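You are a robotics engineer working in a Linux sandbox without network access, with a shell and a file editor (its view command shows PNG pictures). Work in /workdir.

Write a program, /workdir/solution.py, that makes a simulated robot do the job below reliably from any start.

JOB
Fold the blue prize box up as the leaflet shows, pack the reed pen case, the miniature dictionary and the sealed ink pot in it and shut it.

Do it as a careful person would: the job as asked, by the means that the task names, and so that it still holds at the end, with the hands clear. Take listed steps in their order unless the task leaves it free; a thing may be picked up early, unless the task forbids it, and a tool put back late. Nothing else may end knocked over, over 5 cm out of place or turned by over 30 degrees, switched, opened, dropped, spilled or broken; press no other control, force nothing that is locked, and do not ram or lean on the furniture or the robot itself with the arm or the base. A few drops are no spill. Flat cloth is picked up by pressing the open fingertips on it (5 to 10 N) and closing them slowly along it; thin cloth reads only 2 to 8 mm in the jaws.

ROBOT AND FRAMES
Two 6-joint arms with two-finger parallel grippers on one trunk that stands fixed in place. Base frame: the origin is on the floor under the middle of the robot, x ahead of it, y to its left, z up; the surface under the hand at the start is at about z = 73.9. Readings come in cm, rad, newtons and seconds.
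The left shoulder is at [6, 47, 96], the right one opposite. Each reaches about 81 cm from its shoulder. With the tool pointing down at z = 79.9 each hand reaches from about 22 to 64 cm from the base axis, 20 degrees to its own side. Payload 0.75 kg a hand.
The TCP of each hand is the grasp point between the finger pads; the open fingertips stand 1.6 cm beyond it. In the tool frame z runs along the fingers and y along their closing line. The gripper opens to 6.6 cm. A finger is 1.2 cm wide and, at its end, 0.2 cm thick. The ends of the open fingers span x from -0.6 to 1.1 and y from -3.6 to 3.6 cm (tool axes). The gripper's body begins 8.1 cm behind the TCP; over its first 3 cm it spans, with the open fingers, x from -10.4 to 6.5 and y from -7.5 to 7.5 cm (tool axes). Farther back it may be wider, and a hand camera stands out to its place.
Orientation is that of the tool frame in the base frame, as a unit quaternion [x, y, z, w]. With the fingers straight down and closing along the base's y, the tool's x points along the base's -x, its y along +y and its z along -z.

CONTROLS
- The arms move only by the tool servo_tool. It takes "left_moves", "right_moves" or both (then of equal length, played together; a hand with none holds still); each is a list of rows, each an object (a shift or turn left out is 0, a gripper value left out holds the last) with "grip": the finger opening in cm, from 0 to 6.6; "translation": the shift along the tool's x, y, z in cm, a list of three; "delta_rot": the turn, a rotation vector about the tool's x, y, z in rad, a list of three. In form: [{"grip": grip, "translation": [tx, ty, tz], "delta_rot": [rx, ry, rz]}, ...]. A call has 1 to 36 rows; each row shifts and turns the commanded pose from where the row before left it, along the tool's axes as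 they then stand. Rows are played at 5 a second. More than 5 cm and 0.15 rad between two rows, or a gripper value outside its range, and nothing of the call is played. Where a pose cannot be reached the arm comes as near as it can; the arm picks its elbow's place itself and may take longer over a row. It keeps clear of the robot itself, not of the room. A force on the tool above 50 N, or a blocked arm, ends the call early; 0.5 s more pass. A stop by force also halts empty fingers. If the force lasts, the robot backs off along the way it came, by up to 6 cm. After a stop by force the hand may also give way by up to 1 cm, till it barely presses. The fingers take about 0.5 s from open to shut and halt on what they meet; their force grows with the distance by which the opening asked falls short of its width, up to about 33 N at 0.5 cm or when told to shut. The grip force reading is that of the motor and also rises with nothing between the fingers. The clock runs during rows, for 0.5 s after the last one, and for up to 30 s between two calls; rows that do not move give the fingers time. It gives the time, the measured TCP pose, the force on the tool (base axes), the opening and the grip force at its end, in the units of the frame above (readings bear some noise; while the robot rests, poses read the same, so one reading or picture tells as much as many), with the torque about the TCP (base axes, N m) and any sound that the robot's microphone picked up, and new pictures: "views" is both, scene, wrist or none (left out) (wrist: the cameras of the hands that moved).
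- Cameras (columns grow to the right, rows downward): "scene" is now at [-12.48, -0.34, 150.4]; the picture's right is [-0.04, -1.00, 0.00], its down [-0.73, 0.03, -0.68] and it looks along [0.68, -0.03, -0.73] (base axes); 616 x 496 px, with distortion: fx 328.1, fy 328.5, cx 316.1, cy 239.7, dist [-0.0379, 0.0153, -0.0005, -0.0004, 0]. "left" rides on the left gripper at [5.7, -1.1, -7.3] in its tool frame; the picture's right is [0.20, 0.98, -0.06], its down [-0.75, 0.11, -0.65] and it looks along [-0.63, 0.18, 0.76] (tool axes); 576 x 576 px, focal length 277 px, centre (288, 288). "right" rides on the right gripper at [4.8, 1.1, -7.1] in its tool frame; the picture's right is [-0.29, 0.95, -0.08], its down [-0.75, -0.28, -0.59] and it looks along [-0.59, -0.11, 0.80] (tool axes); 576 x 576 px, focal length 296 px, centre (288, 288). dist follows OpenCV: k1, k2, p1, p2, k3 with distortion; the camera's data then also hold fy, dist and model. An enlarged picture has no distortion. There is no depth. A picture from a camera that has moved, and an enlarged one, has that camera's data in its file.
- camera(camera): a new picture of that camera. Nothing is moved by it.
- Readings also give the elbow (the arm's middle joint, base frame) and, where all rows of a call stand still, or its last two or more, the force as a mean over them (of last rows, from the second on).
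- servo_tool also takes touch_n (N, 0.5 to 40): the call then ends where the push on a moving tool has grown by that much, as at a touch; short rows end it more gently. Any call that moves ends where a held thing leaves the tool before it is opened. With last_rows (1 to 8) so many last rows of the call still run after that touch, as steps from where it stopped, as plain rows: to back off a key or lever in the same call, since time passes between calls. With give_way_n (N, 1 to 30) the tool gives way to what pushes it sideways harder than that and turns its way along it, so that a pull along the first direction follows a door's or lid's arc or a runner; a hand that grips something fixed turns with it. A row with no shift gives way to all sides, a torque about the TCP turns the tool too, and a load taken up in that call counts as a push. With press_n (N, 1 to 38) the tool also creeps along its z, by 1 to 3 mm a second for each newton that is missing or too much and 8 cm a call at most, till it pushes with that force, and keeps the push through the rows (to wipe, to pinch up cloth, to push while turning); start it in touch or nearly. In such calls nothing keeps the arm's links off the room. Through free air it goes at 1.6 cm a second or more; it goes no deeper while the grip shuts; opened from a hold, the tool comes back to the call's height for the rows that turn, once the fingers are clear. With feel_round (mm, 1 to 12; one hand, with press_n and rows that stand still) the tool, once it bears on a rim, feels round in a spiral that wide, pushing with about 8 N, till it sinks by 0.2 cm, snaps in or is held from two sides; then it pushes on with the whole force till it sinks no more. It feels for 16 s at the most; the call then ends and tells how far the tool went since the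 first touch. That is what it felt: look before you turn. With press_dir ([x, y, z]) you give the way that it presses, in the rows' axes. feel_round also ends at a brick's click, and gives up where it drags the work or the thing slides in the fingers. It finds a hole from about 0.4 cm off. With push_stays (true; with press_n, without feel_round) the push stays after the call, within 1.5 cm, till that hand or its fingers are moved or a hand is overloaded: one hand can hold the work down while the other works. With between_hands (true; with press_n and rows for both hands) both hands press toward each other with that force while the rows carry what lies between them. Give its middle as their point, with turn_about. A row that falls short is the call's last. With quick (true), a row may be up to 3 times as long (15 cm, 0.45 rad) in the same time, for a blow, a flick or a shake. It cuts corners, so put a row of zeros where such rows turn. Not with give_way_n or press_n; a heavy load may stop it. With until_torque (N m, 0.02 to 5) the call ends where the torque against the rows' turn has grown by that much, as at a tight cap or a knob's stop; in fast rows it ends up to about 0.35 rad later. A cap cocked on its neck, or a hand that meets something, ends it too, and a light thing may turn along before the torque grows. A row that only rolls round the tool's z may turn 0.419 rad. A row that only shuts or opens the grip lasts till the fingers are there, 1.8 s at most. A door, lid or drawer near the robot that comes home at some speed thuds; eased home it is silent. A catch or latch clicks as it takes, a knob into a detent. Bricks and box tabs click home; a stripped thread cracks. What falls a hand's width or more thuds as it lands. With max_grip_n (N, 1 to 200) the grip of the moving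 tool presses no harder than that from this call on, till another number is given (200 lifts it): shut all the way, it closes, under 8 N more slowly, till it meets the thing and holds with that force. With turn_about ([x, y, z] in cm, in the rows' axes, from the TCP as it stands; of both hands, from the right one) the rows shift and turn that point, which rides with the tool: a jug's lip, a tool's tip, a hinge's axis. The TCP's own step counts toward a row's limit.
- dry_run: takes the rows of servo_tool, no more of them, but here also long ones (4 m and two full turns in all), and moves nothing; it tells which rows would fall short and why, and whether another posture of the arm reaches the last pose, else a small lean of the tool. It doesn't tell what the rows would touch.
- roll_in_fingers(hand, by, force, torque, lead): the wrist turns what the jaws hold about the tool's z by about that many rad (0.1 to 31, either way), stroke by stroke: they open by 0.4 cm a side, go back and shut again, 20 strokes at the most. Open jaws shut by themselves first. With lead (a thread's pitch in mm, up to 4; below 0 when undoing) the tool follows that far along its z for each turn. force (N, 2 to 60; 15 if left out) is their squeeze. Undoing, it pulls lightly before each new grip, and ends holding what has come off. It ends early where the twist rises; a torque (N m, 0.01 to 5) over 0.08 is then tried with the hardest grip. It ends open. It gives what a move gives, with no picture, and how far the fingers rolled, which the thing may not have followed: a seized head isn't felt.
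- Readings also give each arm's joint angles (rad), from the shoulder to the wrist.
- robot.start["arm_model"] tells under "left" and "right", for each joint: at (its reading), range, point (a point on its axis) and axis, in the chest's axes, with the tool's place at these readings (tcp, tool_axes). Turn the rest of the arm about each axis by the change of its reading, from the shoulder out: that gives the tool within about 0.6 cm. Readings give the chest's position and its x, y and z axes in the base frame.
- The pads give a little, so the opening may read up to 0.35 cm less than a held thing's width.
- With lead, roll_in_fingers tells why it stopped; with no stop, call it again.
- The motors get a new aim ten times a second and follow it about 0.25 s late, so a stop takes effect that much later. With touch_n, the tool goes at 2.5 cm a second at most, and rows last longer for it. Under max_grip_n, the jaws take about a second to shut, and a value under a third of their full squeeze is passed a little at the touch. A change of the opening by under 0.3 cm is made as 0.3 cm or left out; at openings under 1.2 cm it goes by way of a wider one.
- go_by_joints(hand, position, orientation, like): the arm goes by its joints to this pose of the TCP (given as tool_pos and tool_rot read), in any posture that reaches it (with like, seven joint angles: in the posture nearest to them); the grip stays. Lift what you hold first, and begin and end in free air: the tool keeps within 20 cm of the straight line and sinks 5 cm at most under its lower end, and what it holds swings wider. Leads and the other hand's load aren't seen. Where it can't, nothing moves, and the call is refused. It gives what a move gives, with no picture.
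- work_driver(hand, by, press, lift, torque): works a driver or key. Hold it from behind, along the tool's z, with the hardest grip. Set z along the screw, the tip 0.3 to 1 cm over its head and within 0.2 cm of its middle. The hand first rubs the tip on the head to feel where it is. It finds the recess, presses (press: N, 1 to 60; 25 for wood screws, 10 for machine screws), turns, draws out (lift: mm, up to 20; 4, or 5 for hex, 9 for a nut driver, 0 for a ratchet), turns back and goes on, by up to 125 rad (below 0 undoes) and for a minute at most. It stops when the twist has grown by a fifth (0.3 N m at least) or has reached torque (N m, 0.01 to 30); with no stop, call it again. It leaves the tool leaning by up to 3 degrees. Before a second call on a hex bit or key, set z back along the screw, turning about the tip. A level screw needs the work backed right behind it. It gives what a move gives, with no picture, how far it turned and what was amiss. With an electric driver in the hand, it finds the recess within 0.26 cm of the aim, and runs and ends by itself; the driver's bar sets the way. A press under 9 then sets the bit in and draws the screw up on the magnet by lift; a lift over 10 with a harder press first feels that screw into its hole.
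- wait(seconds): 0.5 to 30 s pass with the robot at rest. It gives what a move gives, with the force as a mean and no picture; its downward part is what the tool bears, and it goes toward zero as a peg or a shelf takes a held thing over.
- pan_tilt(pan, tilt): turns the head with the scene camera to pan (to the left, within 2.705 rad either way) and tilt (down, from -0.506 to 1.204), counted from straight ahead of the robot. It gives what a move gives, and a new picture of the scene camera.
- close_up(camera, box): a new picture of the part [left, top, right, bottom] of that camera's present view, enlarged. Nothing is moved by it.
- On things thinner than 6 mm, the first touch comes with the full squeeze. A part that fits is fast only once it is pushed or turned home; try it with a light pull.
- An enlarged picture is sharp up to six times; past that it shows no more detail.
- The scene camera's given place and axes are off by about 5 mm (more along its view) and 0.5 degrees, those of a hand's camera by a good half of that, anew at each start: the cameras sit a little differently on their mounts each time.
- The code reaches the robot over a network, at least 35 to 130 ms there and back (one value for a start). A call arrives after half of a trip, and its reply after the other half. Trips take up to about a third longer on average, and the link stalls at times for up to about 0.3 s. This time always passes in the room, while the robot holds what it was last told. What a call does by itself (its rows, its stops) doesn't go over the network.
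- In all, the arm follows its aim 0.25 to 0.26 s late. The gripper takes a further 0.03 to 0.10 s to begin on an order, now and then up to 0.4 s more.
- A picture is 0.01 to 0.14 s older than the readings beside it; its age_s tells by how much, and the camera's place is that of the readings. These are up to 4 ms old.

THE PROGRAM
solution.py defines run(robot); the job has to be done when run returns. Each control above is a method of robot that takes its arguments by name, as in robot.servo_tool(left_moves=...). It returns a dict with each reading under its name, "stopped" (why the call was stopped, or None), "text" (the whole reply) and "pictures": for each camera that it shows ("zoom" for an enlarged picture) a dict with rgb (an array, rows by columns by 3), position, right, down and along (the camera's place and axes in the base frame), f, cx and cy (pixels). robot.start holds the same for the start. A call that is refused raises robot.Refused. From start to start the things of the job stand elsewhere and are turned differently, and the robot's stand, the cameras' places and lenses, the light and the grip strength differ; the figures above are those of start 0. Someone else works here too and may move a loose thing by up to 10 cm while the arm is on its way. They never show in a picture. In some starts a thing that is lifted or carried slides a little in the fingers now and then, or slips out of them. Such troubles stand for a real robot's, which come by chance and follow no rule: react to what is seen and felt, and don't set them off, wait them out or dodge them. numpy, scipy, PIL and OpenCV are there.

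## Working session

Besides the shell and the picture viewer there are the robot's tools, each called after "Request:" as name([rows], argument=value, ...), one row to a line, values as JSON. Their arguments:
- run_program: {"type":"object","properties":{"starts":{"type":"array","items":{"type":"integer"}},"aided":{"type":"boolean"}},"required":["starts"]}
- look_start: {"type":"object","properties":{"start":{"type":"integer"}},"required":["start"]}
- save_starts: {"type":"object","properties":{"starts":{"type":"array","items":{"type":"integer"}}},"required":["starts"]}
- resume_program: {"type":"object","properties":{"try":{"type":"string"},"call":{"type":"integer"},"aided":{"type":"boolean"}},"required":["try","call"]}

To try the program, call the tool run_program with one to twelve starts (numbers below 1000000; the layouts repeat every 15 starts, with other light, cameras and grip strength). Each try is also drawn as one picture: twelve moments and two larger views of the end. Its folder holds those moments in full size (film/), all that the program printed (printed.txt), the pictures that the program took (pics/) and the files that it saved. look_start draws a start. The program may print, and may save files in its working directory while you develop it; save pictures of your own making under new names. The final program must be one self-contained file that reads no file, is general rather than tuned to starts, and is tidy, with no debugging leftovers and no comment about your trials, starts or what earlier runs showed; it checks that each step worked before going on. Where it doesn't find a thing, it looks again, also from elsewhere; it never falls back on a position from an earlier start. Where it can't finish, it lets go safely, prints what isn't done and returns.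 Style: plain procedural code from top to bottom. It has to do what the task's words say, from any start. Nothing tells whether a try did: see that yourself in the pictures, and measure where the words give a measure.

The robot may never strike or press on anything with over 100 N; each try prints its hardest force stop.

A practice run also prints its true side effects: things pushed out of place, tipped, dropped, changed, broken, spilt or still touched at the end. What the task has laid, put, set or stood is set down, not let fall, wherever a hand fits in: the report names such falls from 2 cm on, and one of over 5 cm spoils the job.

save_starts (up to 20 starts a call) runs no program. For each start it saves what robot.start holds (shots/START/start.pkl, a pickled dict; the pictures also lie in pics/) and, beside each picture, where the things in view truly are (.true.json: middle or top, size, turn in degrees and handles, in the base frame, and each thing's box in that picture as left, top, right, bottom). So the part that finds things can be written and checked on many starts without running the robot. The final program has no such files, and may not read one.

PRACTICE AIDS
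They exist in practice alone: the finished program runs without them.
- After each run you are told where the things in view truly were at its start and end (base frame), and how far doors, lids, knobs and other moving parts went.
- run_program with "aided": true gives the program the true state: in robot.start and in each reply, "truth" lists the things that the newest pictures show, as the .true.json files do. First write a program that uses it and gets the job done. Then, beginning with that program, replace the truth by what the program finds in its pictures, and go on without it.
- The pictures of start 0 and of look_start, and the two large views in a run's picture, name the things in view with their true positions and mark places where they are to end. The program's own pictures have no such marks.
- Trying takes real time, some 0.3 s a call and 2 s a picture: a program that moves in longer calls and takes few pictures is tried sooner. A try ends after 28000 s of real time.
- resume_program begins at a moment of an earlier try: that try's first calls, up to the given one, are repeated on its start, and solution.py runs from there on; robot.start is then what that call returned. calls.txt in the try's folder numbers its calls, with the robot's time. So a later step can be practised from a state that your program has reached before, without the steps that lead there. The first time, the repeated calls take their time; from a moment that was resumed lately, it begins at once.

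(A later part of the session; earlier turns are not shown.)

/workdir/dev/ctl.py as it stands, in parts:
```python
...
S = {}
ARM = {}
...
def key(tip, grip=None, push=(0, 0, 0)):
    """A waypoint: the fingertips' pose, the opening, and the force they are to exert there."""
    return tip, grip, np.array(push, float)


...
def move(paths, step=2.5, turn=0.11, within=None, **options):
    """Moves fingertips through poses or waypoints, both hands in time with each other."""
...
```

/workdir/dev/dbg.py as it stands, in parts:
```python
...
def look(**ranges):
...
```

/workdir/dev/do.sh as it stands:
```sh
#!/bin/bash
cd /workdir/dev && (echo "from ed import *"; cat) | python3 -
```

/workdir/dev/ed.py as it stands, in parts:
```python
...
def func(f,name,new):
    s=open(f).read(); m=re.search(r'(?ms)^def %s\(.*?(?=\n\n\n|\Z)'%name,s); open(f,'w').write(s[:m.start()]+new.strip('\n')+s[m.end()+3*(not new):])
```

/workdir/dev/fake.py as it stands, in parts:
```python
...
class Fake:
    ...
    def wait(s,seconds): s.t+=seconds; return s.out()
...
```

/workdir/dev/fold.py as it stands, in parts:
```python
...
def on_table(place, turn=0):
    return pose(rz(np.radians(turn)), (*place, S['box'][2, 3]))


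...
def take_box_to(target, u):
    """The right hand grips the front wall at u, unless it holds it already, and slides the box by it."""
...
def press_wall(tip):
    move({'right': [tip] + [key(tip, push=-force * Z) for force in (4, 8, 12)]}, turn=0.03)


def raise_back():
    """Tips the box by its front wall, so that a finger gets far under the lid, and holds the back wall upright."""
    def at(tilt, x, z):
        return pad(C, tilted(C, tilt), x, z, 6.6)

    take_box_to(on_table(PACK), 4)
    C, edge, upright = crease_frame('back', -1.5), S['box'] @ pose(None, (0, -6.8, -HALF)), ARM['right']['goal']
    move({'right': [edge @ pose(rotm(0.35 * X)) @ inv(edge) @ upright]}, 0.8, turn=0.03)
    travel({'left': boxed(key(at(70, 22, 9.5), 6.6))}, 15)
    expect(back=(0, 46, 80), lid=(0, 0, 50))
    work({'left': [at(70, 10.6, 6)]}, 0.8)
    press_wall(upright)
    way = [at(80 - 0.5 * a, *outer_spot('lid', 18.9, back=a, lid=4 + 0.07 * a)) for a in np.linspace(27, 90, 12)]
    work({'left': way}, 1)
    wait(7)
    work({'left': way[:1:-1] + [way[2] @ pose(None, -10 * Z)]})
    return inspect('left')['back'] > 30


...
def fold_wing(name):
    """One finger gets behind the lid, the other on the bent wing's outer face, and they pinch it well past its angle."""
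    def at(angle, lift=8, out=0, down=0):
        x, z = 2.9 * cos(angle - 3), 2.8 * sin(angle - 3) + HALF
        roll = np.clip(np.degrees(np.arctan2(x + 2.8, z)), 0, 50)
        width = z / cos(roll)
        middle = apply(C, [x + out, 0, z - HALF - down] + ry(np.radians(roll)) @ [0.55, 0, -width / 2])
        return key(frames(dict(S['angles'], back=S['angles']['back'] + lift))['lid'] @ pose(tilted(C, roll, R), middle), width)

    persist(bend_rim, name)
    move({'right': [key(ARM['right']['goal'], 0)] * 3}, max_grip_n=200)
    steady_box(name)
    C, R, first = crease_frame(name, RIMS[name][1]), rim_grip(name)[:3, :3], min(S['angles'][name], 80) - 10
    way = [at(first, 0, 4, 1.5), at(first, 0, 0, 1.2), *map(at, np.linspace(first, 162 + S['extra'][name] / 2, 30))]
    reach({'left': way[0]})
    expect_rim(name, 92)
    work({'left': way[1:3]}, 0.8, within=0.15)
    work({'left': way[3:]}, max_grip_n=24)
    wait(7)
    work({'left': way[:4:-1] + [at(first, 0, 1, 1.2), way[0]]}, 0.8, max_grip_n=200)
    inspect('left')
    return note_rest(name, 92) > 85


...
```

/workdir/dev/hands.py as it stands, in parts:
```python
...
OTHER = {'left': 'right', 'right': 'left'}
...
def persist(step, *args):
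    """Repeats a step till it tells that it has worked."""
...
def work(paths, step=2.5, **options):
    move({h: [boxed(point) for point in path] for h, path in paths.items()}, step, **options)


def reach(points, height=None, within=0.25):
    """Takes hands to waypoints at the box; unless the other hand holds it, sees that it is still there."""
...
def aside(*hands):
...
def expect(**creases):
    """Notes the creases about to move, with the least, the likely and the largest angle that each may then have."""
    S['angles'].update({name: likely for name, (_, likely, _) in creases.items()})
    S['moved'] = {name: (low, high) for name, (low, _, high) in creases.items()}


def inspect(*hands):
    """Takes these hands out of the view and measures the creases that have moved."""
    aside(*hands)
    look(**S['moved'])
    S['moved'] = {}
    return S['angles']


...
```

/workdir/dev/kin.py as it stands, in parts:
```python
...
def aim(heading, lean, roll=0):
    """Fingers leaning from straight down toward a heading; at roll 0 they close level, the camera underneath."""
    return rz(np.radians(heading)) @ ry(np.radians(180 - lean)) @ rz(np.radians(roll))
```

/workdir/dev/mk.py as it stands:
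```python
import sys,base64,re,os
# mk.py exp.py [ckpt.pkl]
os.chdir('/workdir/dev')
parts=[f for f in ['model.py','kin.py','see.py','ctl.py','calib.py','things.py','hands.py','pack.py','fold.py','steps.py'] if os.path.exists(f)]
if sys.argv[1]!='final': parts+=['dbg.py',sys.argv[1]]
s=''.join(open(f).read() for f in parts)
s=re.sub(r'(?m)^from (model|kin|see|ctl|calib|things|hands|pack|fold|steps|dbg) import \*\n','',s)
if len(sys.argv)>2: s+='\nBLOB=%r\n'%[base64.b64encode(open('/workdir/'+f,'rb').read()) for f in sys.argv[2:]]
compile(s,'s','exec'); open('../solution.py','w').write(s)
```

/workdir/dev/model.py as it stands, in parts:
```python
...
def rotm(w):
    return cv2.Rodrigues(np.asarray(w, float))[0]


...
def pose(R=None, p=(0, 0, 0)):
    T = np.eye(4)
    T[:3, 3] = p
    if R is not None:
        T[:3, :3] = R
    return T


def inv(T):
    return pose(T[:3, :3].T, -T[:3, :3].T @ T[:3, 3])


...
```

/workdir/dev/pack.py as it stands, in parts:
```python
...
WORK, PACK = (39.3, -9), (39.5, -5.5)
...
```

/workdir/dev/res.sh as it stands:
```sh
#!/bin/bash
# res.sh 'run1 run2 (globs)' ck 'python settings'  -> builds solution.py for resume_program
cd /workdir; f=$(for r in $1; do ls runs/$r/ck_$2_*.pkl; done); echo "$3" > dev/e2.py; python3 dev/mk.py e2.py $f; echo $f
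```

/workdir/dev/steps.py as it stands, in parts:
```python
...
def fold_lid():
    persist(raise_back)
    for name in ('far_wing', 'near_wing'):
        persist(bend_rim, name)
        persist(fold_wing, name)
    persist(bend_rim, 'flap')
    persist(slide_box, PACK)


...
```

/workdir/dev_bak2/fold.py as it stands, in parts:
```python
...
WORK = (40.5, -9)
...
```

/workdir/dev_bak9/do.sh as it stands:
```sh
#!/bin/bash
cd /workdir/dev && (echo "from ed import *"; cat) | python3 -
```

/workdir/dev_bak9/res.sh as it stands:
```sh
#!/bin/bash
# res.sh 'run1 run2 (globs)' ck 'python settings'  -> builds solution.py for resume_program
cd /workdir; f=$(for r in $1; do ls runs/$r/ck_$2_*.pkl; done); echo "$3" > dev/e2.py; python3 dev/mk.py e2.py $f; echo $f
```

Request:
resume_program(try="116_start95", call=380, aided=true)

```text
start 95: the program ran to its end; ended at 761 s after 37 calls; force stops 0; side effects: prize front is still touched; prize inner is still touched; picture: runs/119_start95/film.png
truly, at the start (base frame, cm): blue prize box middle [46.7, -11.1, 74.7], turned 5.0 degrees; reed pen case middle [50.6, 27.3, 75.7], turned -39.0 degrees; blue prize box inside top [46.7, -10.9, 74.9], turned 5.0 degrees; miniature dictionary middle [51.7, -36.5, 75.8], turned -123.0 degrees; sealed ink pot middle [39.5, -40.1, 76.2], turned -124.0 degrees; blue prize box inner wall middle [47.9, -24.8, 74.7], turned to 0.0 degrees (shut 90.0, open 0.0); blue prize box left front ear middle [36.7, -21.1, 74.7], turned to -0.0 degrees (shut 90.0, open 0.0); blue prize box wall top middle [47.7, -22.3, 74.7], turned to -0.0 degrees (shut 90.0, open 0.0); blue prize box front wall middle [47.5, -19.9, 74.7], turned to -0.0 degrees (shut 90.0, open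 0.0); blue prize box left lid wing middle [35.3, 5.4, 74.7], turned to 0.0 degrees (shut 90.0, open 0.0); blue prize box left side middle [35.9, -12.1, 74.7], turned to 0.0 degrees (shut 90.0, open 0.0); blue prize box left back ear middle [35.1, -3.3, 74.7], turned to 0.0 degrees (shut 90.0, open 0.0); blue prize box right front ear middle [58.3, -19.1, 74.7], turned to -0.0 degrees (shut 90.0, open 0.0); blue prize box lid middle [45.1, 6.0, 74.7], turned to -0.0 degrees (shut 90.0, open 0.0); blue prize box back wall middle [45.9, -2.3, 74.7], turned to -0.0 degrees (shut 90.0, open 0.0); blue prize box right side middle [57.4, -10.1, 74.7], turned to 0.0 degrees (shut 90.0, open 0.0)
truly, at the end (base frame, cm): blue prize box middle [38.7, -1.5, 74.7], turned 16.0 degrees; reed pen case middle [50.6, 27.3, 75.7], turned -39.0 degrees; blue prize box inside top [38.7, -1.3, 74.9], turned 16.0 degrees; miniature dictionary middle [51.7, -36.5, 75.8], turned -123.0 degrees; sealed ink pot middle [39.5, -40.1, 76.2], turned -124.0 degrees; blue prize box wall top middle [40.5, -7.5, 79.1], turned to 87.9 degrees (shut 90.0, open 0.0); blue prize box inner wall middle [40.4, -7.2, 76.9], turned to 92.8 degrees (shut 90.0, open 0.0); blue prize box front wall middle [40.6, -7.8, 76.9], turned to 90.0 degrees (shut 90.0, open 0.0); blue prize box right side middle [47.0, 1.0, 76.9], turned to 89.2 degrees (shut 90.0, open 0.0); blue prize box lid flap middle [33.1, 17.5, 87.6], turned to -1.0 degrees (shut 90.0, open 0.0); blue prize box right back ear middle [42.9, 6.5, 76.9], turned to 86.1 degrees (shut 90.0, open 0.0); blue prize box left side middle [30.4, -3.9, 76.9], turned to 89.1 degrees (shut 90.0, open 0.0); blue prize box back wall middle [36.4, 6.4, 76.2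], turned to 44.1 degrees (shut 90.0, open 0.0); blue prize box lid middle [34.7, 12.1, 82.1], turned to 0.5 degrees (shut 90.0, open 0.0); blue prize box left back ear middle [30.9, 3.0, 76.9], turned to 85.5 degrees (shut 90.0, open 0.0); blue prize box left lid wing middle [25.3, 9.5, 82.3], turned to 0.1 degrees (shut 90.0, open 0.0)
truly, parts that move: blue prize box inner wall turns from 90 (shut) to 0 (open) degrees: 0 at the start, 0 to 125.4 on the way, 92.8 at the end; blue prize box left front ear turns from 90 (shut) to 0 (open) degrees: -0 at the start, -1.4 to 145.9 on the way, 89.6 at the end; blue prize box wall top turns from 90 (shut) to 0 (open) degrees: -0 at the start, -1.4 to 90 on the way, 87.9 at the end; blue prize box front wall turns from 90 (shut) to 0 (open) degrees: -0 at the start, -0.5 to 94.4 on the way, 90 at the end; blue prize box left lid wing turns from 90 (shut) to 0 (open) degrees: 0 at the start, 0 to 0.1 on the way, 0.1 at the end; blue prize box left side turns from 90 (shut) to 0 (open) degrees: 0 at the start, 0 to 134.9 on the way, 89.1 at the end; blue prize box left back ear turns from 90 (shut) to 0 (open) degrees: 0 at the start, -1.4 to 145 on the way, 85.5 at the end; blue prize box right front ear turns from 90 (shut) to 0 (open) degrees: -0 at the start, -8 to 149.8 on the way, 89.6 at the end
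failed fold_wing far_wing 416
```

```bash
cd /workdir; cut -c1-150 runs/119_start95/log.txt | sed 's/push \[0. 0. 0.\] //'
```

```text
== 21 fold_wing far_wing #380 t716 real 482
   look #384 d0.2 s0.90 (39.6 -1.8 14.1) back=42 far=89 far_be=86 far_fe=90 far_wing=126 front=90 inner=93 near=89 near_be=85 near_fe=90 top=88  
    left goal [ 8.41 14.54 10.31] at [ 8.4  14.57 10.23] F [-5.0, 3.1, 1.3] w 4.08 0.1
   row 2/2 #388 far_wing=74 [38.9, -1.2] 15.0 
    left goal [ 7.47 14.43 10.4 ] at [ 7.55 14.41 10.55] F [6.4, -2.1, -4.1] w 4.41 0.1
   row 5/29 #390  [38.9, -1.2] 15.0 
    left goal [ 7.11 14.37 10.45] at [ 7.18 14.52 10.57] F [-0.5, 2.4, -3.3] w 3.84 0.4
   row 10/29 #392 far_wing=89 [38.9, -1.3] 15.0 
    left goal [ 6.75 14.39 10.44] at [ 6.82 14.68 10.57] F [-0.5, 1.2, -4.6] w 3.27 0.1
   row 15/29 #394 far_wing=98 [38.8, -1.4] 16.0 
    left goal [ 6.42 14.49 10.35] at [ 6.57 14.81 10.49] F [1.5, 0.6, -3.5] w 2.52 0.5
   row 20/29 #396 far_wing=108 [38.7, -1.5] 17.0 
    left goal [ 6.16 14.65 10.21] at [ 6.43 14.92 10.42] F [1.2, 2.2, -2.0] w 1.71 3.0
   row 25/29 #398 far_wing=122 [38.6, -1.6] 18.0 
    left goal [ 6.01 14.8  10.07] at [ 6.33 14.92 10.41] F [0.3, 1.7, -0.5] w 1.2 4.5
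   row 29/29 #400 far_wing=137 [38.6, -1.6] 18.0 
   held #402  [38.6, -1.6] 18.0 
    left goal [ 6.16 14.65 10.21] at [ 6.43 14.81  9.96] F [2.9, 0.7, 1.9] w 1.68 2.2
   row 5/29 #404 far_wing=118 [38.6, -1.6] 18.0 
    left goal [ 6.42 14.49 10.35] at [ 6.52 14.54 10.01] F [1.2, -0.1, 2.2] w 2.46 1.0
   row 10/29 #406 far_wing=102 [38.6, -1.6] 18.0 
    left goal [ 6.75 14.39 10.44] at [ 6.55 14.57  9.92] F [2.4, -0.7, 1.8] w 3.09 0.1
   row 15/29 #408 far_wing=92 [38.6, -1.6] 18.0 
    left goal [ 7.11 14.37 10.45] at [ 6.94 14.48  9.94] F [3.0, -1.6, 1.2] w 3.78 0.1
   row 20/29 #410 far_wing=81 [38.7, -1.5] 17.0 
    left goal [ 7.47 14.43 10.4 ] at [ 7.51 14.64  9.91] F [1.1, -0.7, 1.1] w 4.38 0.2
   row 25/29 #412  [38.7, -1.5] 17.0 
    left goal [12.41 16.87  7.97] at [12.02 16.88  7.49] F [-6.8, 1.8, 2.1] w 4.08 0.0
   row 29/29 #414  [38.7, -1.5] 17.0 
   look #416 d0.5 s0.88 (39.4 -2.1 15.9) back=44  
   FAILED fold_wing far_wing
   failed #417  [38.7, -1.5] 16.0 
```

```bash
cd /workdir; dev/do.sh <<'E'
sub('fold.py',"""    move({'right': [key(ARM['right']['goal'], 0)] * 3}, max_grip_n=200)
""","""    persist(raise_back)
""")
sub('fold.py',"""    move({'right': [tip] + [key(tip, push=-force * Z) for force in (4, 8, 12)]}, turn=0.03)""",
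"""    move({'right': [tip] + [key(tip, 0, -force * Z) for force in (4, 8, 12)]}, turn=0.03, max_grip_n=200)""")
sub('fold.py',"""    work({'left': way[3:]}, max_grip_n=24)
""","""    for part in (way[3:17], way[17:25]):
        work({'left': part}, 0.5, max_grip_n=24)
        look()
    work({'left': way[25:]}, 0.5)
""")
sub('fold.py','''and they pinch it well past its angle."""''','''and they pinch it well past its angle.

    The box turns a little under the push, so the hand follows it by sight."""''')
func('hands.py','hold','''
def pin(h, u, v, R):
    """Pins the card down with the closed fingertips."""
    reach({h: key(pose(R, (u, v, 1.5)), 0)}, within=0.3)
    work({h: [pose(R, (u, v, 0.6)), *(key(pose(R, (u, v, 0.35)), push=-force * Z) for force in (9, 18, 22))]}, 0.3)
    look()


def hold(h, v, R):
    if ARM[h]['post'] != v:
        inspect(OTHER[h])
        pin(h, 0, v, R)
        ARM[h]['post'] = v
''')
sub('fold.py','''def raise_back():
''','''def start_back():
    """The left hand pins the back wall and the right one lifts the tray, so that this crease breaks and not the lid's."""
    if S['angles']['back'] > 5:
        return True
    take_box_to(on_table((WORK[0], -13)), 4)
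    pin('left', -2.5, 9, aim(-80, 33, 180))
    crease, upright = S['box'] @ pose(None, 6.65 * Y), ARM['right']['goal']
    way = [crease @ pose(rotm(-a * X)) @ inv(crease) @ upright for a in np.linspace(0, 0.6, 13)]
    expect(back=(0, 11, 25))
    move({'right': way})
    wait(7)
    move({'right': way[:3:-1]})
    aside('left')
    move({'right': way[4::-1]})
    return inspect()['back'] > 5


def raise_back():
''')
sub('fold.py',"""    take_box_to(on_table(PACK), 4)
    C, edge""","""    if S['angles']['back'] > 37:
        return True
    persist(start_back)
    take_box_to(on_table(PACK), 4)
    C, edge""")
sub('fold.py',"rotm(0.35 * X))","rotm(0.35 * (1 - S['angles']['back'] / 37) * X))")
sub('fold.py',"return inspect('left')['back'] > 30","return inspect('left')['back'] > 37")
E
grep -n "hold(" dev/*.py | grep -v "^dev/e\|def " | cut -c1-120; python3 dev/mk.py e0.py; cat dev/fake.py | head -50; python3 dev/fake.py 4 2>&1 | tail -3;  grep -v click /tmp/fake/log.txt | grep -B1 CHECK | tail -12
```

```text
dev/fold.py:143:    hold('left', *FLOOR_HOLD)
dev/fold.py:170:    hold(OTHER[h], *(FLOOR_HOLD if h == 'right' else (-10, aim(80, 18, 180))))
dev/fold.py:191:    hold('left', 2.2, aim(-90, 40, -90))
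dev/fold.py:249:    hold('left', 2.2, aim(-90, 40, -90))
# dry run of solution.py (mk.py e0.py) against an ideal kinematic robot: CHECK lines in /tmp/fake/log.txt, swept map
import sys,os,numpy as np,pickle,json,glob
os.makedirs('/tmp/fake',exist_ok=True); os.chdir('/tmp/fake'); os.system('rm -f *.pkl log.txt')
g={}; exec(compile(open('/workdir/solution.py').read(),'solution.py','exec'),g); S,ARM=g['S'],g['ARM']
n=int(sys.argv[1]) if len(sys.argv)>1 else 6
class Fake:
    class Refused(Exception): pass
    start=pickle.load(open('/workdir/shots/%d/start.pkl'%n,'rb')); t=0; start.pop('truth',0)
    def out(s):
        o=dict(stopped=None,text='click',time_s=s.t,pictures={})
        for h,k in g['SIDE'].items():
            a=ARM[h]; q=a['q']; T=g['fk'](h,q); q=q*[-k,1,1,-k,1,-k]
            o.update({h+'_joint angles':list(np.insert(q,2,0)),h+'_tool_pos':list(T[:3,3]),h+'_tool_rot':list(g['Rot'].from_matrix(T[:3,:3]).as_quat()),h+'_width':max(a['grip'],s.w.get(h,0)),h+'_wrist_force':[0,0,0],h+'_grasp_force':0,h+'_ft_torque':[0,0,0]})
        return o
    w={}
    def servo_tool(s,**k):
        s.w=dict(Fake.w,**(dict(left=5.4,right=5.4) if k.get('max_grip_n') in(10.5,9,6) else {})); s.t+=.6+.2*max(len(v) for n,v in k.items() if n.endswith('moves')); return s.out()
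    def wait(s,seconds): s.t+=seconds; return s.out()
t=json.load(open('/workdir/shots/%d/pics/000_scene.true.json'%n)); T={x['name']:x for x in (t if isinstance(t,list) else t['things'])}
P=lambda x,a=0,z=74:g['pose'](g['rz'](np.radians(x['yaw']+a)),[*x['centre'][:2],z])
def find_blank(): S['box']=P(T['blue prize box']); g['rest'](); return True
def calibrate(): g['rest'](); return True
def find_things(*a):
    g['rest']()
    for k in a: S['things'].setdefault(k,dict(pose=P(T[k],90*('dict' in k),73.85),size=np.array(g['SIZES'][k]),cost=0))
    return True
_put=g['put']
def put(name,h,spot,*a):
    g['log']('   PUT',name,S['things'][name]['pose'][:2,3],spot[:2,3],'lean %.0f'%np.degrees(np.arccos(-g['grasp_pose'](h,name)[2,2])))
    Fake.w[h]=g['SIZES'][name][1]; _put(name,h,spot,*a); Fake.w[h]=0
xs,ys=np.arange(15,70),np.arange(-50,45); H=np.full((len(xs),len(ys)),99.); _c=g['command_for']
def command_for(h,goal,grip,push):
    if 8<g['D']['done']<25:
        p=g['hand_geo'](g['reachable'](h,goal)@g['inv'](g['TIP']),grip)[0]; p=p[p[:,2]<79]
        np.minimum.at(H,(np.clip(p[:,0].round().astype(int)-15,0,54),np.clip(p[:,1].round().astype(int)+50,0,94)),p[:,2]-73.85)
    return _c(h,goal,grip,push)
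g.update(find_blank=find_blank,calibrate=calibrate,find_things=find_things,put=put,command_for=command_for,look=lambda **k:0,peek=lambda t:0,insist=lambda *a:0,hand_picture=lambda h:0,
  sightings=lambda p,name,own=None:[S['things'][name]],side_picture=lambda h:0,covered=lambda *a:0,colour_masks=lambda *a:dict(table=np.ones((9,9))),top_view=lambda p,i,z,x,y:(np.ones((len(x),len(y)))*(x[:,None]>31)*(y>-46),0),slid=lambda h,name,T:T)
g['run'](Fake()); print('time',S['reply']['time_s'],'calls',S['robot'].n)
if len(sys.argv)>2:
    print('   '+''.join('%-5d'%y for y in ys[::5]))
    for x,r in list(zip(xs,H))[::-1]:
        if r.min()<9: print(x,''.join('.' if v>5 else str(max(int(v),0)) for v in r))
The box is folded, packed and shut.
time 743.4 calls 223
   CHECK 11 {'right far': -1.6}
--
== 11 fold_wall near #34 t91 real 0
   CHECK 39 {'hands': -0.2}
--
== 19 raise_back  #103 t333 real 1
   CHECK 111 {'hands': -0.7}
--
   PUT reed pen case [57.6 34.9] [0.   4.15] lean 23
   CHECK 173 {'left far': -1.1}
   CHECK 174 {'left far': -2.1}
   CHECK 175 {'left far': -3.4}
```

```bash
cd /workdir; dev/do.sh <<'E'
sub('fold.py',"pin('left', -2.5, 9, aim(-80, 33, 180))","pin('left', -2.5, 9, aim(-70, 34, 180))")
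E
python3 dev/mk.py e0.py; python3 dev/fake.py 4 2>&1 | tail -1;  grep -v click /tmp/fake/log.txt | grep -A2 "== 19"; dev/res.sh "113_start94 116_start95" 18 "D.update(rec=True,held=True,maxfail=4)"
```

```text
time 743.4 calls 223
== 19 raise_back  #103 t333 real 2
   CHECK 110 {'left low': -0.3}
   CHECK 111 {'hands': -0.3}
runs/113_start94/ck_18_263.pkl runs/116_start95/ck_18_348.pkl
```

Request:
resume_program(try="116_start95", call=348, aided=true)

```text
start 95: the program crashed; ended at 669 s after 19 calls; force stops 0; side effects: prize front is still touched; prize inner is still touched; picture: runs/120_start95/film.png
truly, at the start (base frame, cm): blue prize box middle [46.7, -11.1, 74.7], turned 5.0 degrees; reed pen case middle [50.6, 27.3, 75.7], turned -39.0 degrees; blue prize box inside top [46.7, -10.9, 74.9], turned 5.0 degrees; miniature dictionary middle [51.7, -36.5, 75.8], turned -123.0 degrees; sealed ink pot middle [39.5, -40.1, 76.2], turned -124.0 degrees; blue prize box inner wall middle [47.9, -24.8, 74.7], turned to 0.0 degrees (shut 90.0, open 0.0); blue prize box left front ear middle [36.7, -21.1, 74.7], turned to -0.0 degrees (shut 90.0, open 0.0); blue prize box wall top middle [47.7, -22.3, 74.7], turned to -0.0 degrees (shut 90.0, open 0.0); blue prize box front wall middle [47.5, -19.9, 74.7], turned to -0.0 degrees (shut 90.0, open 0.0); blue prize box left lid wing middle [35.3, 5.4, 74.7], turned to 0.0 degrees (shut 90.0, open 0.0); blue prize box left side middle [35.9, -12.1, 74.7], turned to 0.0 degrees (shut 90.0, open 0.0); blue prize box left back ear middle [35.1, -3.3, 74.7], turned to 0.0 degrees (shut 90.0, open 0.0); blue prize box right front ear middle [58.3, -19.1, 74.7], turned to -0.0 degrees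 (shut 90.0, open 0.0); blue prize box lid middle [45.1, 6.0, 74.7], turned to -0.0 degrees (shut 90.0, open 0.0); blue prize box back wall middle [45.9, -2.3, 74.7], turned to -0.0 degrees (shut 90.0, open 0.0); blue prize box right side middle [57.4, -10.1, 74.7], turned to 0.0 degrees (shut 90.0, open 0.0)
truly, at the end (base frame, cm): blue prize box middle [39.2, -12.0, 75.0], turned 0.0 degrees; reed pen case middle [50.6, 27.3, 75.7], turned -39.0 degrees; blue prize box inside top [39.2, -11.8, 75.2], turned 0.0 degrees; miniature dictionary middle [51.7, -36.5, 75.8], turned -123.0 degrees; sealed ink pot middle [39.5, -40.1, 76.2], turned -124.0 degrees; blue prize box wall top middle [39.3, -18.2, 79.5], turned to 88.2 degrees (shut 90.0, open 0.0); blue prize box inner wall middle [39.3, -18.0, 77.4], turned to 92.4 degrees (shut 90.0, open 0.0); blue prize box front wall middle [39.3, -18.6, 77.4], turned to 89.4 degrees (shut 90.0, open 0.0); blue prize box right side middle [47.9, -11.9, 77.1], turned to 89.2 degrees (shut 90.0, open 0.0); blue prize box lid flap middle [39.1, 12.6, 78.5], turned to 0.0 degrees (shut 90.0, open 0.0); blue prize box left front ear middle [33.3, -18.3, 77.4], turned to 89.5 degrees (shut 90.0, open 0.0); blue prize box right back ear middle [45.5, -5.4, 76.9], turned to 85.7 degrees (shut 90.0, open 0.0); blue prize box left side middle [30.6, -12.0, 77.3], turned to 89.2 degrees (shut 90.0, open 0.0); blue prize box back wall middle [39.2, -3.2, 75.2], turned to 13.1 degrees (shut 90.0, open 0.0); blue prize box lid middle [39.2, 4.9, 76.9], turned to 0.3 degrees (shut 90.0, open 0.0); blue prize box left back ear middle [33.0, -5.4, 77.0], turned to 85.0 degrees (shut 90.0, open 0.0)
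truly, parts that move: blue prize box inner wall turns from 90 (shut) to 0 (open) degrees: 0 at the start, 0 to 125.4 on the way, 92.4 at the end; blue prize box left front ear turns from 90 (shut) to 0 (open) degrees: -0 at the start, -1.4 to 145.9 on the way, 89.5 at the end; blue prize box wall top turns from 90 (shut) to 0 (open) degrees: -0 at the start, -1.4 to 90 on the way, 88.2 at the end; blue prize box front wall turns from 90 (shut) to 0 (open) degrees: -0 at the start, -0.5 to 94.4 on the way, 89.4 at the end; blue prize box left lid wing turns from 90 (shut) to 0 (open) degrees: 0 at the start, 0 to 0.3 on the way, 0.3 at the end; blue prize box left side turns from 90 (shut) to 0 (open) degrees: 0 at the start, 0 to 134.9 on the way, 89.2 at the end; blue prize box left back ear turns from 90 (shut) to 0 (open) degrees: 0 at the start, -1.4 to 145 on the way, 85 at the end; blue prize box right front ear turns from 90 (shut) to 0 (open) degrees: -0 at the start, -8 to 149.8 on the way, 89.5 at the end
Traceback (most recent call last):
  File "solution.py", line 1792, in run
    stage()
    ~~~~~^^
  File "solution.py", line 1768, in fold_lid
    persist(raise_back)
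    ~~~~~~~^^^^^^^^^^^^
  File "solution.py", line 1859, in persist
    try: _persist(f,*args)
         ~~~~~~~~^^^^^^^^^
  File "solution.py", line 1064, in persist
    if step(*args):
       ~~~~^^^^^^^
  File "solution.py", line 1854, in f
    try: ok=step(*a)
            ~~~~^^^^
  File "solution.py", line 1576, in raise_back
    persist(start_back)
    ~~~~~~~^^^^^^^^^^^^
  File "solution.py", line 1859, in persist
    try: _persist(f,*args)
         ~~~~~~~~^^^^^^^^^
  File "solution.py", line 1064, in persist
    if step(*args):
       ~~~~^^^^^^^
  File "solution.py", line 1854, in f
    try: ok=step(*a)
            ~~~~^^^^
  File "solution.py", line 1566, in start_back
    return inspect()['back'] > 5
           ~~~~~~~^^
  File "solution.py", line 1127, in inspect
    look(**S['moved'])
    ~~~~^^^^^^^^^^^^^^
  File "solution.py", line 1930, in look
    r=S['robot']; n=r.n; d=_look(**ranges); o='   look #%d%s d%.1f s%.2f (%.1f %.1f %.1f)'%(r.n,'!'*(r.n-n-1),d,D['fit']['share'],*S['box'][:2,3],yaw_of(S['box']))
                           ~~~~~^^^^^^^^^^
  File "solution.py", line 802, in look
    if 'back' in ranges and ranges['back'][0] <= back <= ranges['back'][1] and ranges['lid'][0] <= lid <= ranges['lid'][1]]
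                                                                               ~~~~~~^^^^^^^
KeyError: 'lid'
```

```bash
cd /workdir; python3 dev/sm.py 120 | cut -c1-330
```

```text
##### 120_start95
19 raise_back #348 | far=89 far_be=86 far_fe=90 front=89 inner=90 near=89 near_be=85 near_fe=90 top=88 | d0.7 inner=92 OFF 0.3 0.0 -0.1 | OFF 0.3 0.0 -0.2 | CHECK 360 {'left low': -0.3} | back=2 | CHECK 362 {'hands': -0.1} | (back=34) | CHECK 366 {'left low': -0.3}
```

```bash
cd /workdir; dev/do.sh <<'E'
sub('fold.py',"expect(back=(0, 11, 25))","expect(back=(0, 13, 30), lid=(-5, 0, 10))")
sub('fold.py',"    move({'right': way[4::-1]})\n","    press_wall(upright)\n")
E
dev/res.sh "113_start94 116_start95" 18 "D.update(rec=True,held=True,maxfail=4)"
```

```text
runs/113_start94/ck_18_263.pkl runs/116_start95/ck_18_348.pkl
```

Request:
resume_program(try="116_start95", call=348, aided=true)

```text
start 95: the program ran to its end; ended at 1120 s after 231 calls; force stops 0; side effects: none; picture: runs/121_start95/film.png
truly, at the start (base frame, cm): blue prize box middle [46.7, -11.1, 74.7], turned 5.0 degrees; reed pen case middle [50.6, 27.3, 75.7], turned -39.0 degrees; blue prize box inside top [46.7, -10.9, 74.9], turned 5.0 degrees; miniature dictionary middle [51.7, -36.5, 75.8], turned -123.0 degrees; sealed ink pot middle [39.5, -40.1, 76.2], turned -124.0 degrees; blue prize box inner wall middle [47.9, -24.8, 74.7], turned to 0.0 degrees (shut 90.0, open 0.0); blue prize box left front ear middle [36.7, -21.1, 74.7], turned to -0.0 degrees (shut 90.0, open 0.0); blue prize box wall top middle [47.7, -22.3, 74.7], turned to -0.0 degrees (shut 90.0, open 0.0); blue prize box front wall middle [47.5, -19.9, 74.7], turned to -0.0 degrees (shut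 90.0, open 0.0); blue prize box left lid wing middle [35.3, 5.4, 74.7], turned to 0.0 degrees (shut 90.0, open 0.0); blue prize box left side middle [35.9, -12.1, 74.7], turned to 0.0 degrees (shut 90.0, open 0.0); blue prize box left back ear middle [35.1, -3.3, 74.7], turned to 0.0 degrees (shut 90.0, open 0.0); blue prize box right front ear middle [58.3, -19.1, 74.7], turned to -0.0 degrees (shut 90.0, open 0.0); blue prize box lid middle [45.1, 6.0, 74.7], turned to -0.0 degrees (shut 90.0, open 0.0); blue prize box back wall middle [45.9, -2.3, 74.7], turned to -0.0 degrees (shut 90.0, open 0.0); blue prize box right side middle [57.4, -10.1, 74.7], turned to 0.0 degrees (shut 90.0, open 0.0)
truly, at the end (base frame, cm): blue prize box middle [39.4, -5.4, 74.7], turned 1.0 degrees; reed pen case middle [39.9, -1.0, 76.0], turned 1.0 degrees; blue prize box inside top [39.4, -5.2, 74.9], turned 1.0 degrees; blue prize box wall top middle [39.5, -11.7, 79.1], turned to 85.3 degrees (shut 90.0, open 0.0); blue prize box front wall middle [39.5, -12.0, 76.9], turned to 89.3 degrees (shut 90.0, open 0.0); blue prize box inner wall middle [39.5, -11.3, 77.0], turned to 93.7 degrees (shut 90.0, open 0.0); blue prize box lid flap middle [39.5, -10.9, 77.0], turned to 85.1 degrees (shut 90.0, open 0.0); blue prize box left side middle [30.7, -5.5, 76.9], turned to 89.6 degrees (shut 90.0, open 0.0); blue prize box left lid wing middle [31.2, -5.0, 77.3], turned to 90.4 degrees (shut 90.0, open 0.0); blue prize box lid middle [39.4, -4.6, 78.9], turned to 94.5 degrees (shut 90.0, open 0.0)
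truly, parts that move: blue prize box inner wall turns from 90 (shut) to 0 (open) degrees: 0 at the start, 0 to 93.7 on the way, 93.7 at the end; blue prize box left front ear turns from 90 (shut) to 0 (open) degrees: -0 at the start, -0 to 89.7 on the way, 89.5 at the end; blue prize box wall top turns from 90 (shut) to 0 (open) degrees: -0 at the start, -0 to 88.5 on the way, 85.3 at the end; blue prize box front wall turns from 90 (shut) to 0 (open) degrees: -0 at the start, -0 to 90.5 on the way, 89.3 at the end; blue prize box left lid wing turns from 90 (shut) to 0 (open) degrees: 0 at the start, 0 to 152.5 on the way, 90.4 at the end; blue prize box left side turns from 90 (shut) to 0 (open) degrees: 0 at the start, 0 to 89.6 on the way, 89.6 at the end; blue prize box left back ear turns from 90 (shut) to 0 (open) degrees: 0 at the start, 0 to 90.4 on the way, 90.4 at the end; blue prize box right front ear turns from 90 (shut) to 0 (open) degrees: -0 at the start, -0 to -0 on the way, -0 at the end
The box is folded, packed and shut.
```

```bash
cd /workdir; python3 dev/sm.py 121 | cut -c1-420
```

```text
##### 121_start95
19 raise_back #348 | far=89 far_be=86 far_fe=90 front=89 inner=90 near=89 near_be=85 near_fe=90 top=88 | d0.7 inner=92 | CHECK 359 {'left low': -0.3} | (back=34) | CHECK 365 {'left low': -0.3} | d0.5 back=13 | (back=88 far_be=89 lid=8 near_be=89) | back=44 far_be=86 lid=1 near_be=86
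20 bend_rim far_wing #378 | (back=42 far_wing=126 flap=-3) | EST far_wing 74/126?
21 fold_wing far_wing #393 | back=40 | d0.4 back=49 far_wing=97 flap=-1 | d0.6 far_wing=111 EST far_wing 92/111 | [405 768s] stopped in row 9 (left hand): the held thing left the tool | (far_wing=159) | d0.4 back=44 EST far_wing 91/159?
22 bend_rim near_wing #411 | d0.4 | (back=40 flap=-8 lid=2 near_wing=128) | back=43 flap=-1 lid=-2 near_wing=75 EST lid -4/-2
23 fold_wing near_wing #423 | d0.4 back=50 lid=1 near_wing=103 EST near_wing 92/103 | d0.5 near_wing=125 EST near_wing 92/125 | [437 850s] stopped in row 8 (left hand): the held thing left the tool | (near_wing=152) | d0.4 back=44 EST near_wing 91/152?
24 bend_rim flap #443 | (back=40 far_wing=91 flap=101 lid=3 near_wing=91) | back=43 flap=59 lid=1
25 slide_box #455 | d0.5 top=85
26 pack case #459 | l[1]err [-0.4 0.3] -0 | case->[39.3, -0.3, 91.3] 2.0 0 | case->[39.8, -0.2, 76.0] 1.0 0
27 pack dictionary #485 | dictionary->[36.6, -5.8, 81.6] -88.0 1 | dictionary->[37.0, -5.7, 76.1] -88.0 0
28 pack pot #511 | r[39]err [-0.5 0.2] -2 | pot->[44.4, -5.9, 82.1] 179.0 1 | pot->[44.4, -5.9, 76.5] 180.0 0 | s[0, 221, 311]err [-0. -0.1] 1
29 shut_lid #541 | back=91 far_be=90 lid=62 near_be=90 EST near_wing 93/91 | ins e(0.1 0.1 0.1) p7 | ins e(0.3 -0.1 0.0) p5 | (back=88 flap=85 lid=94) | () | d0.7 EST near_wing 85/90
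```

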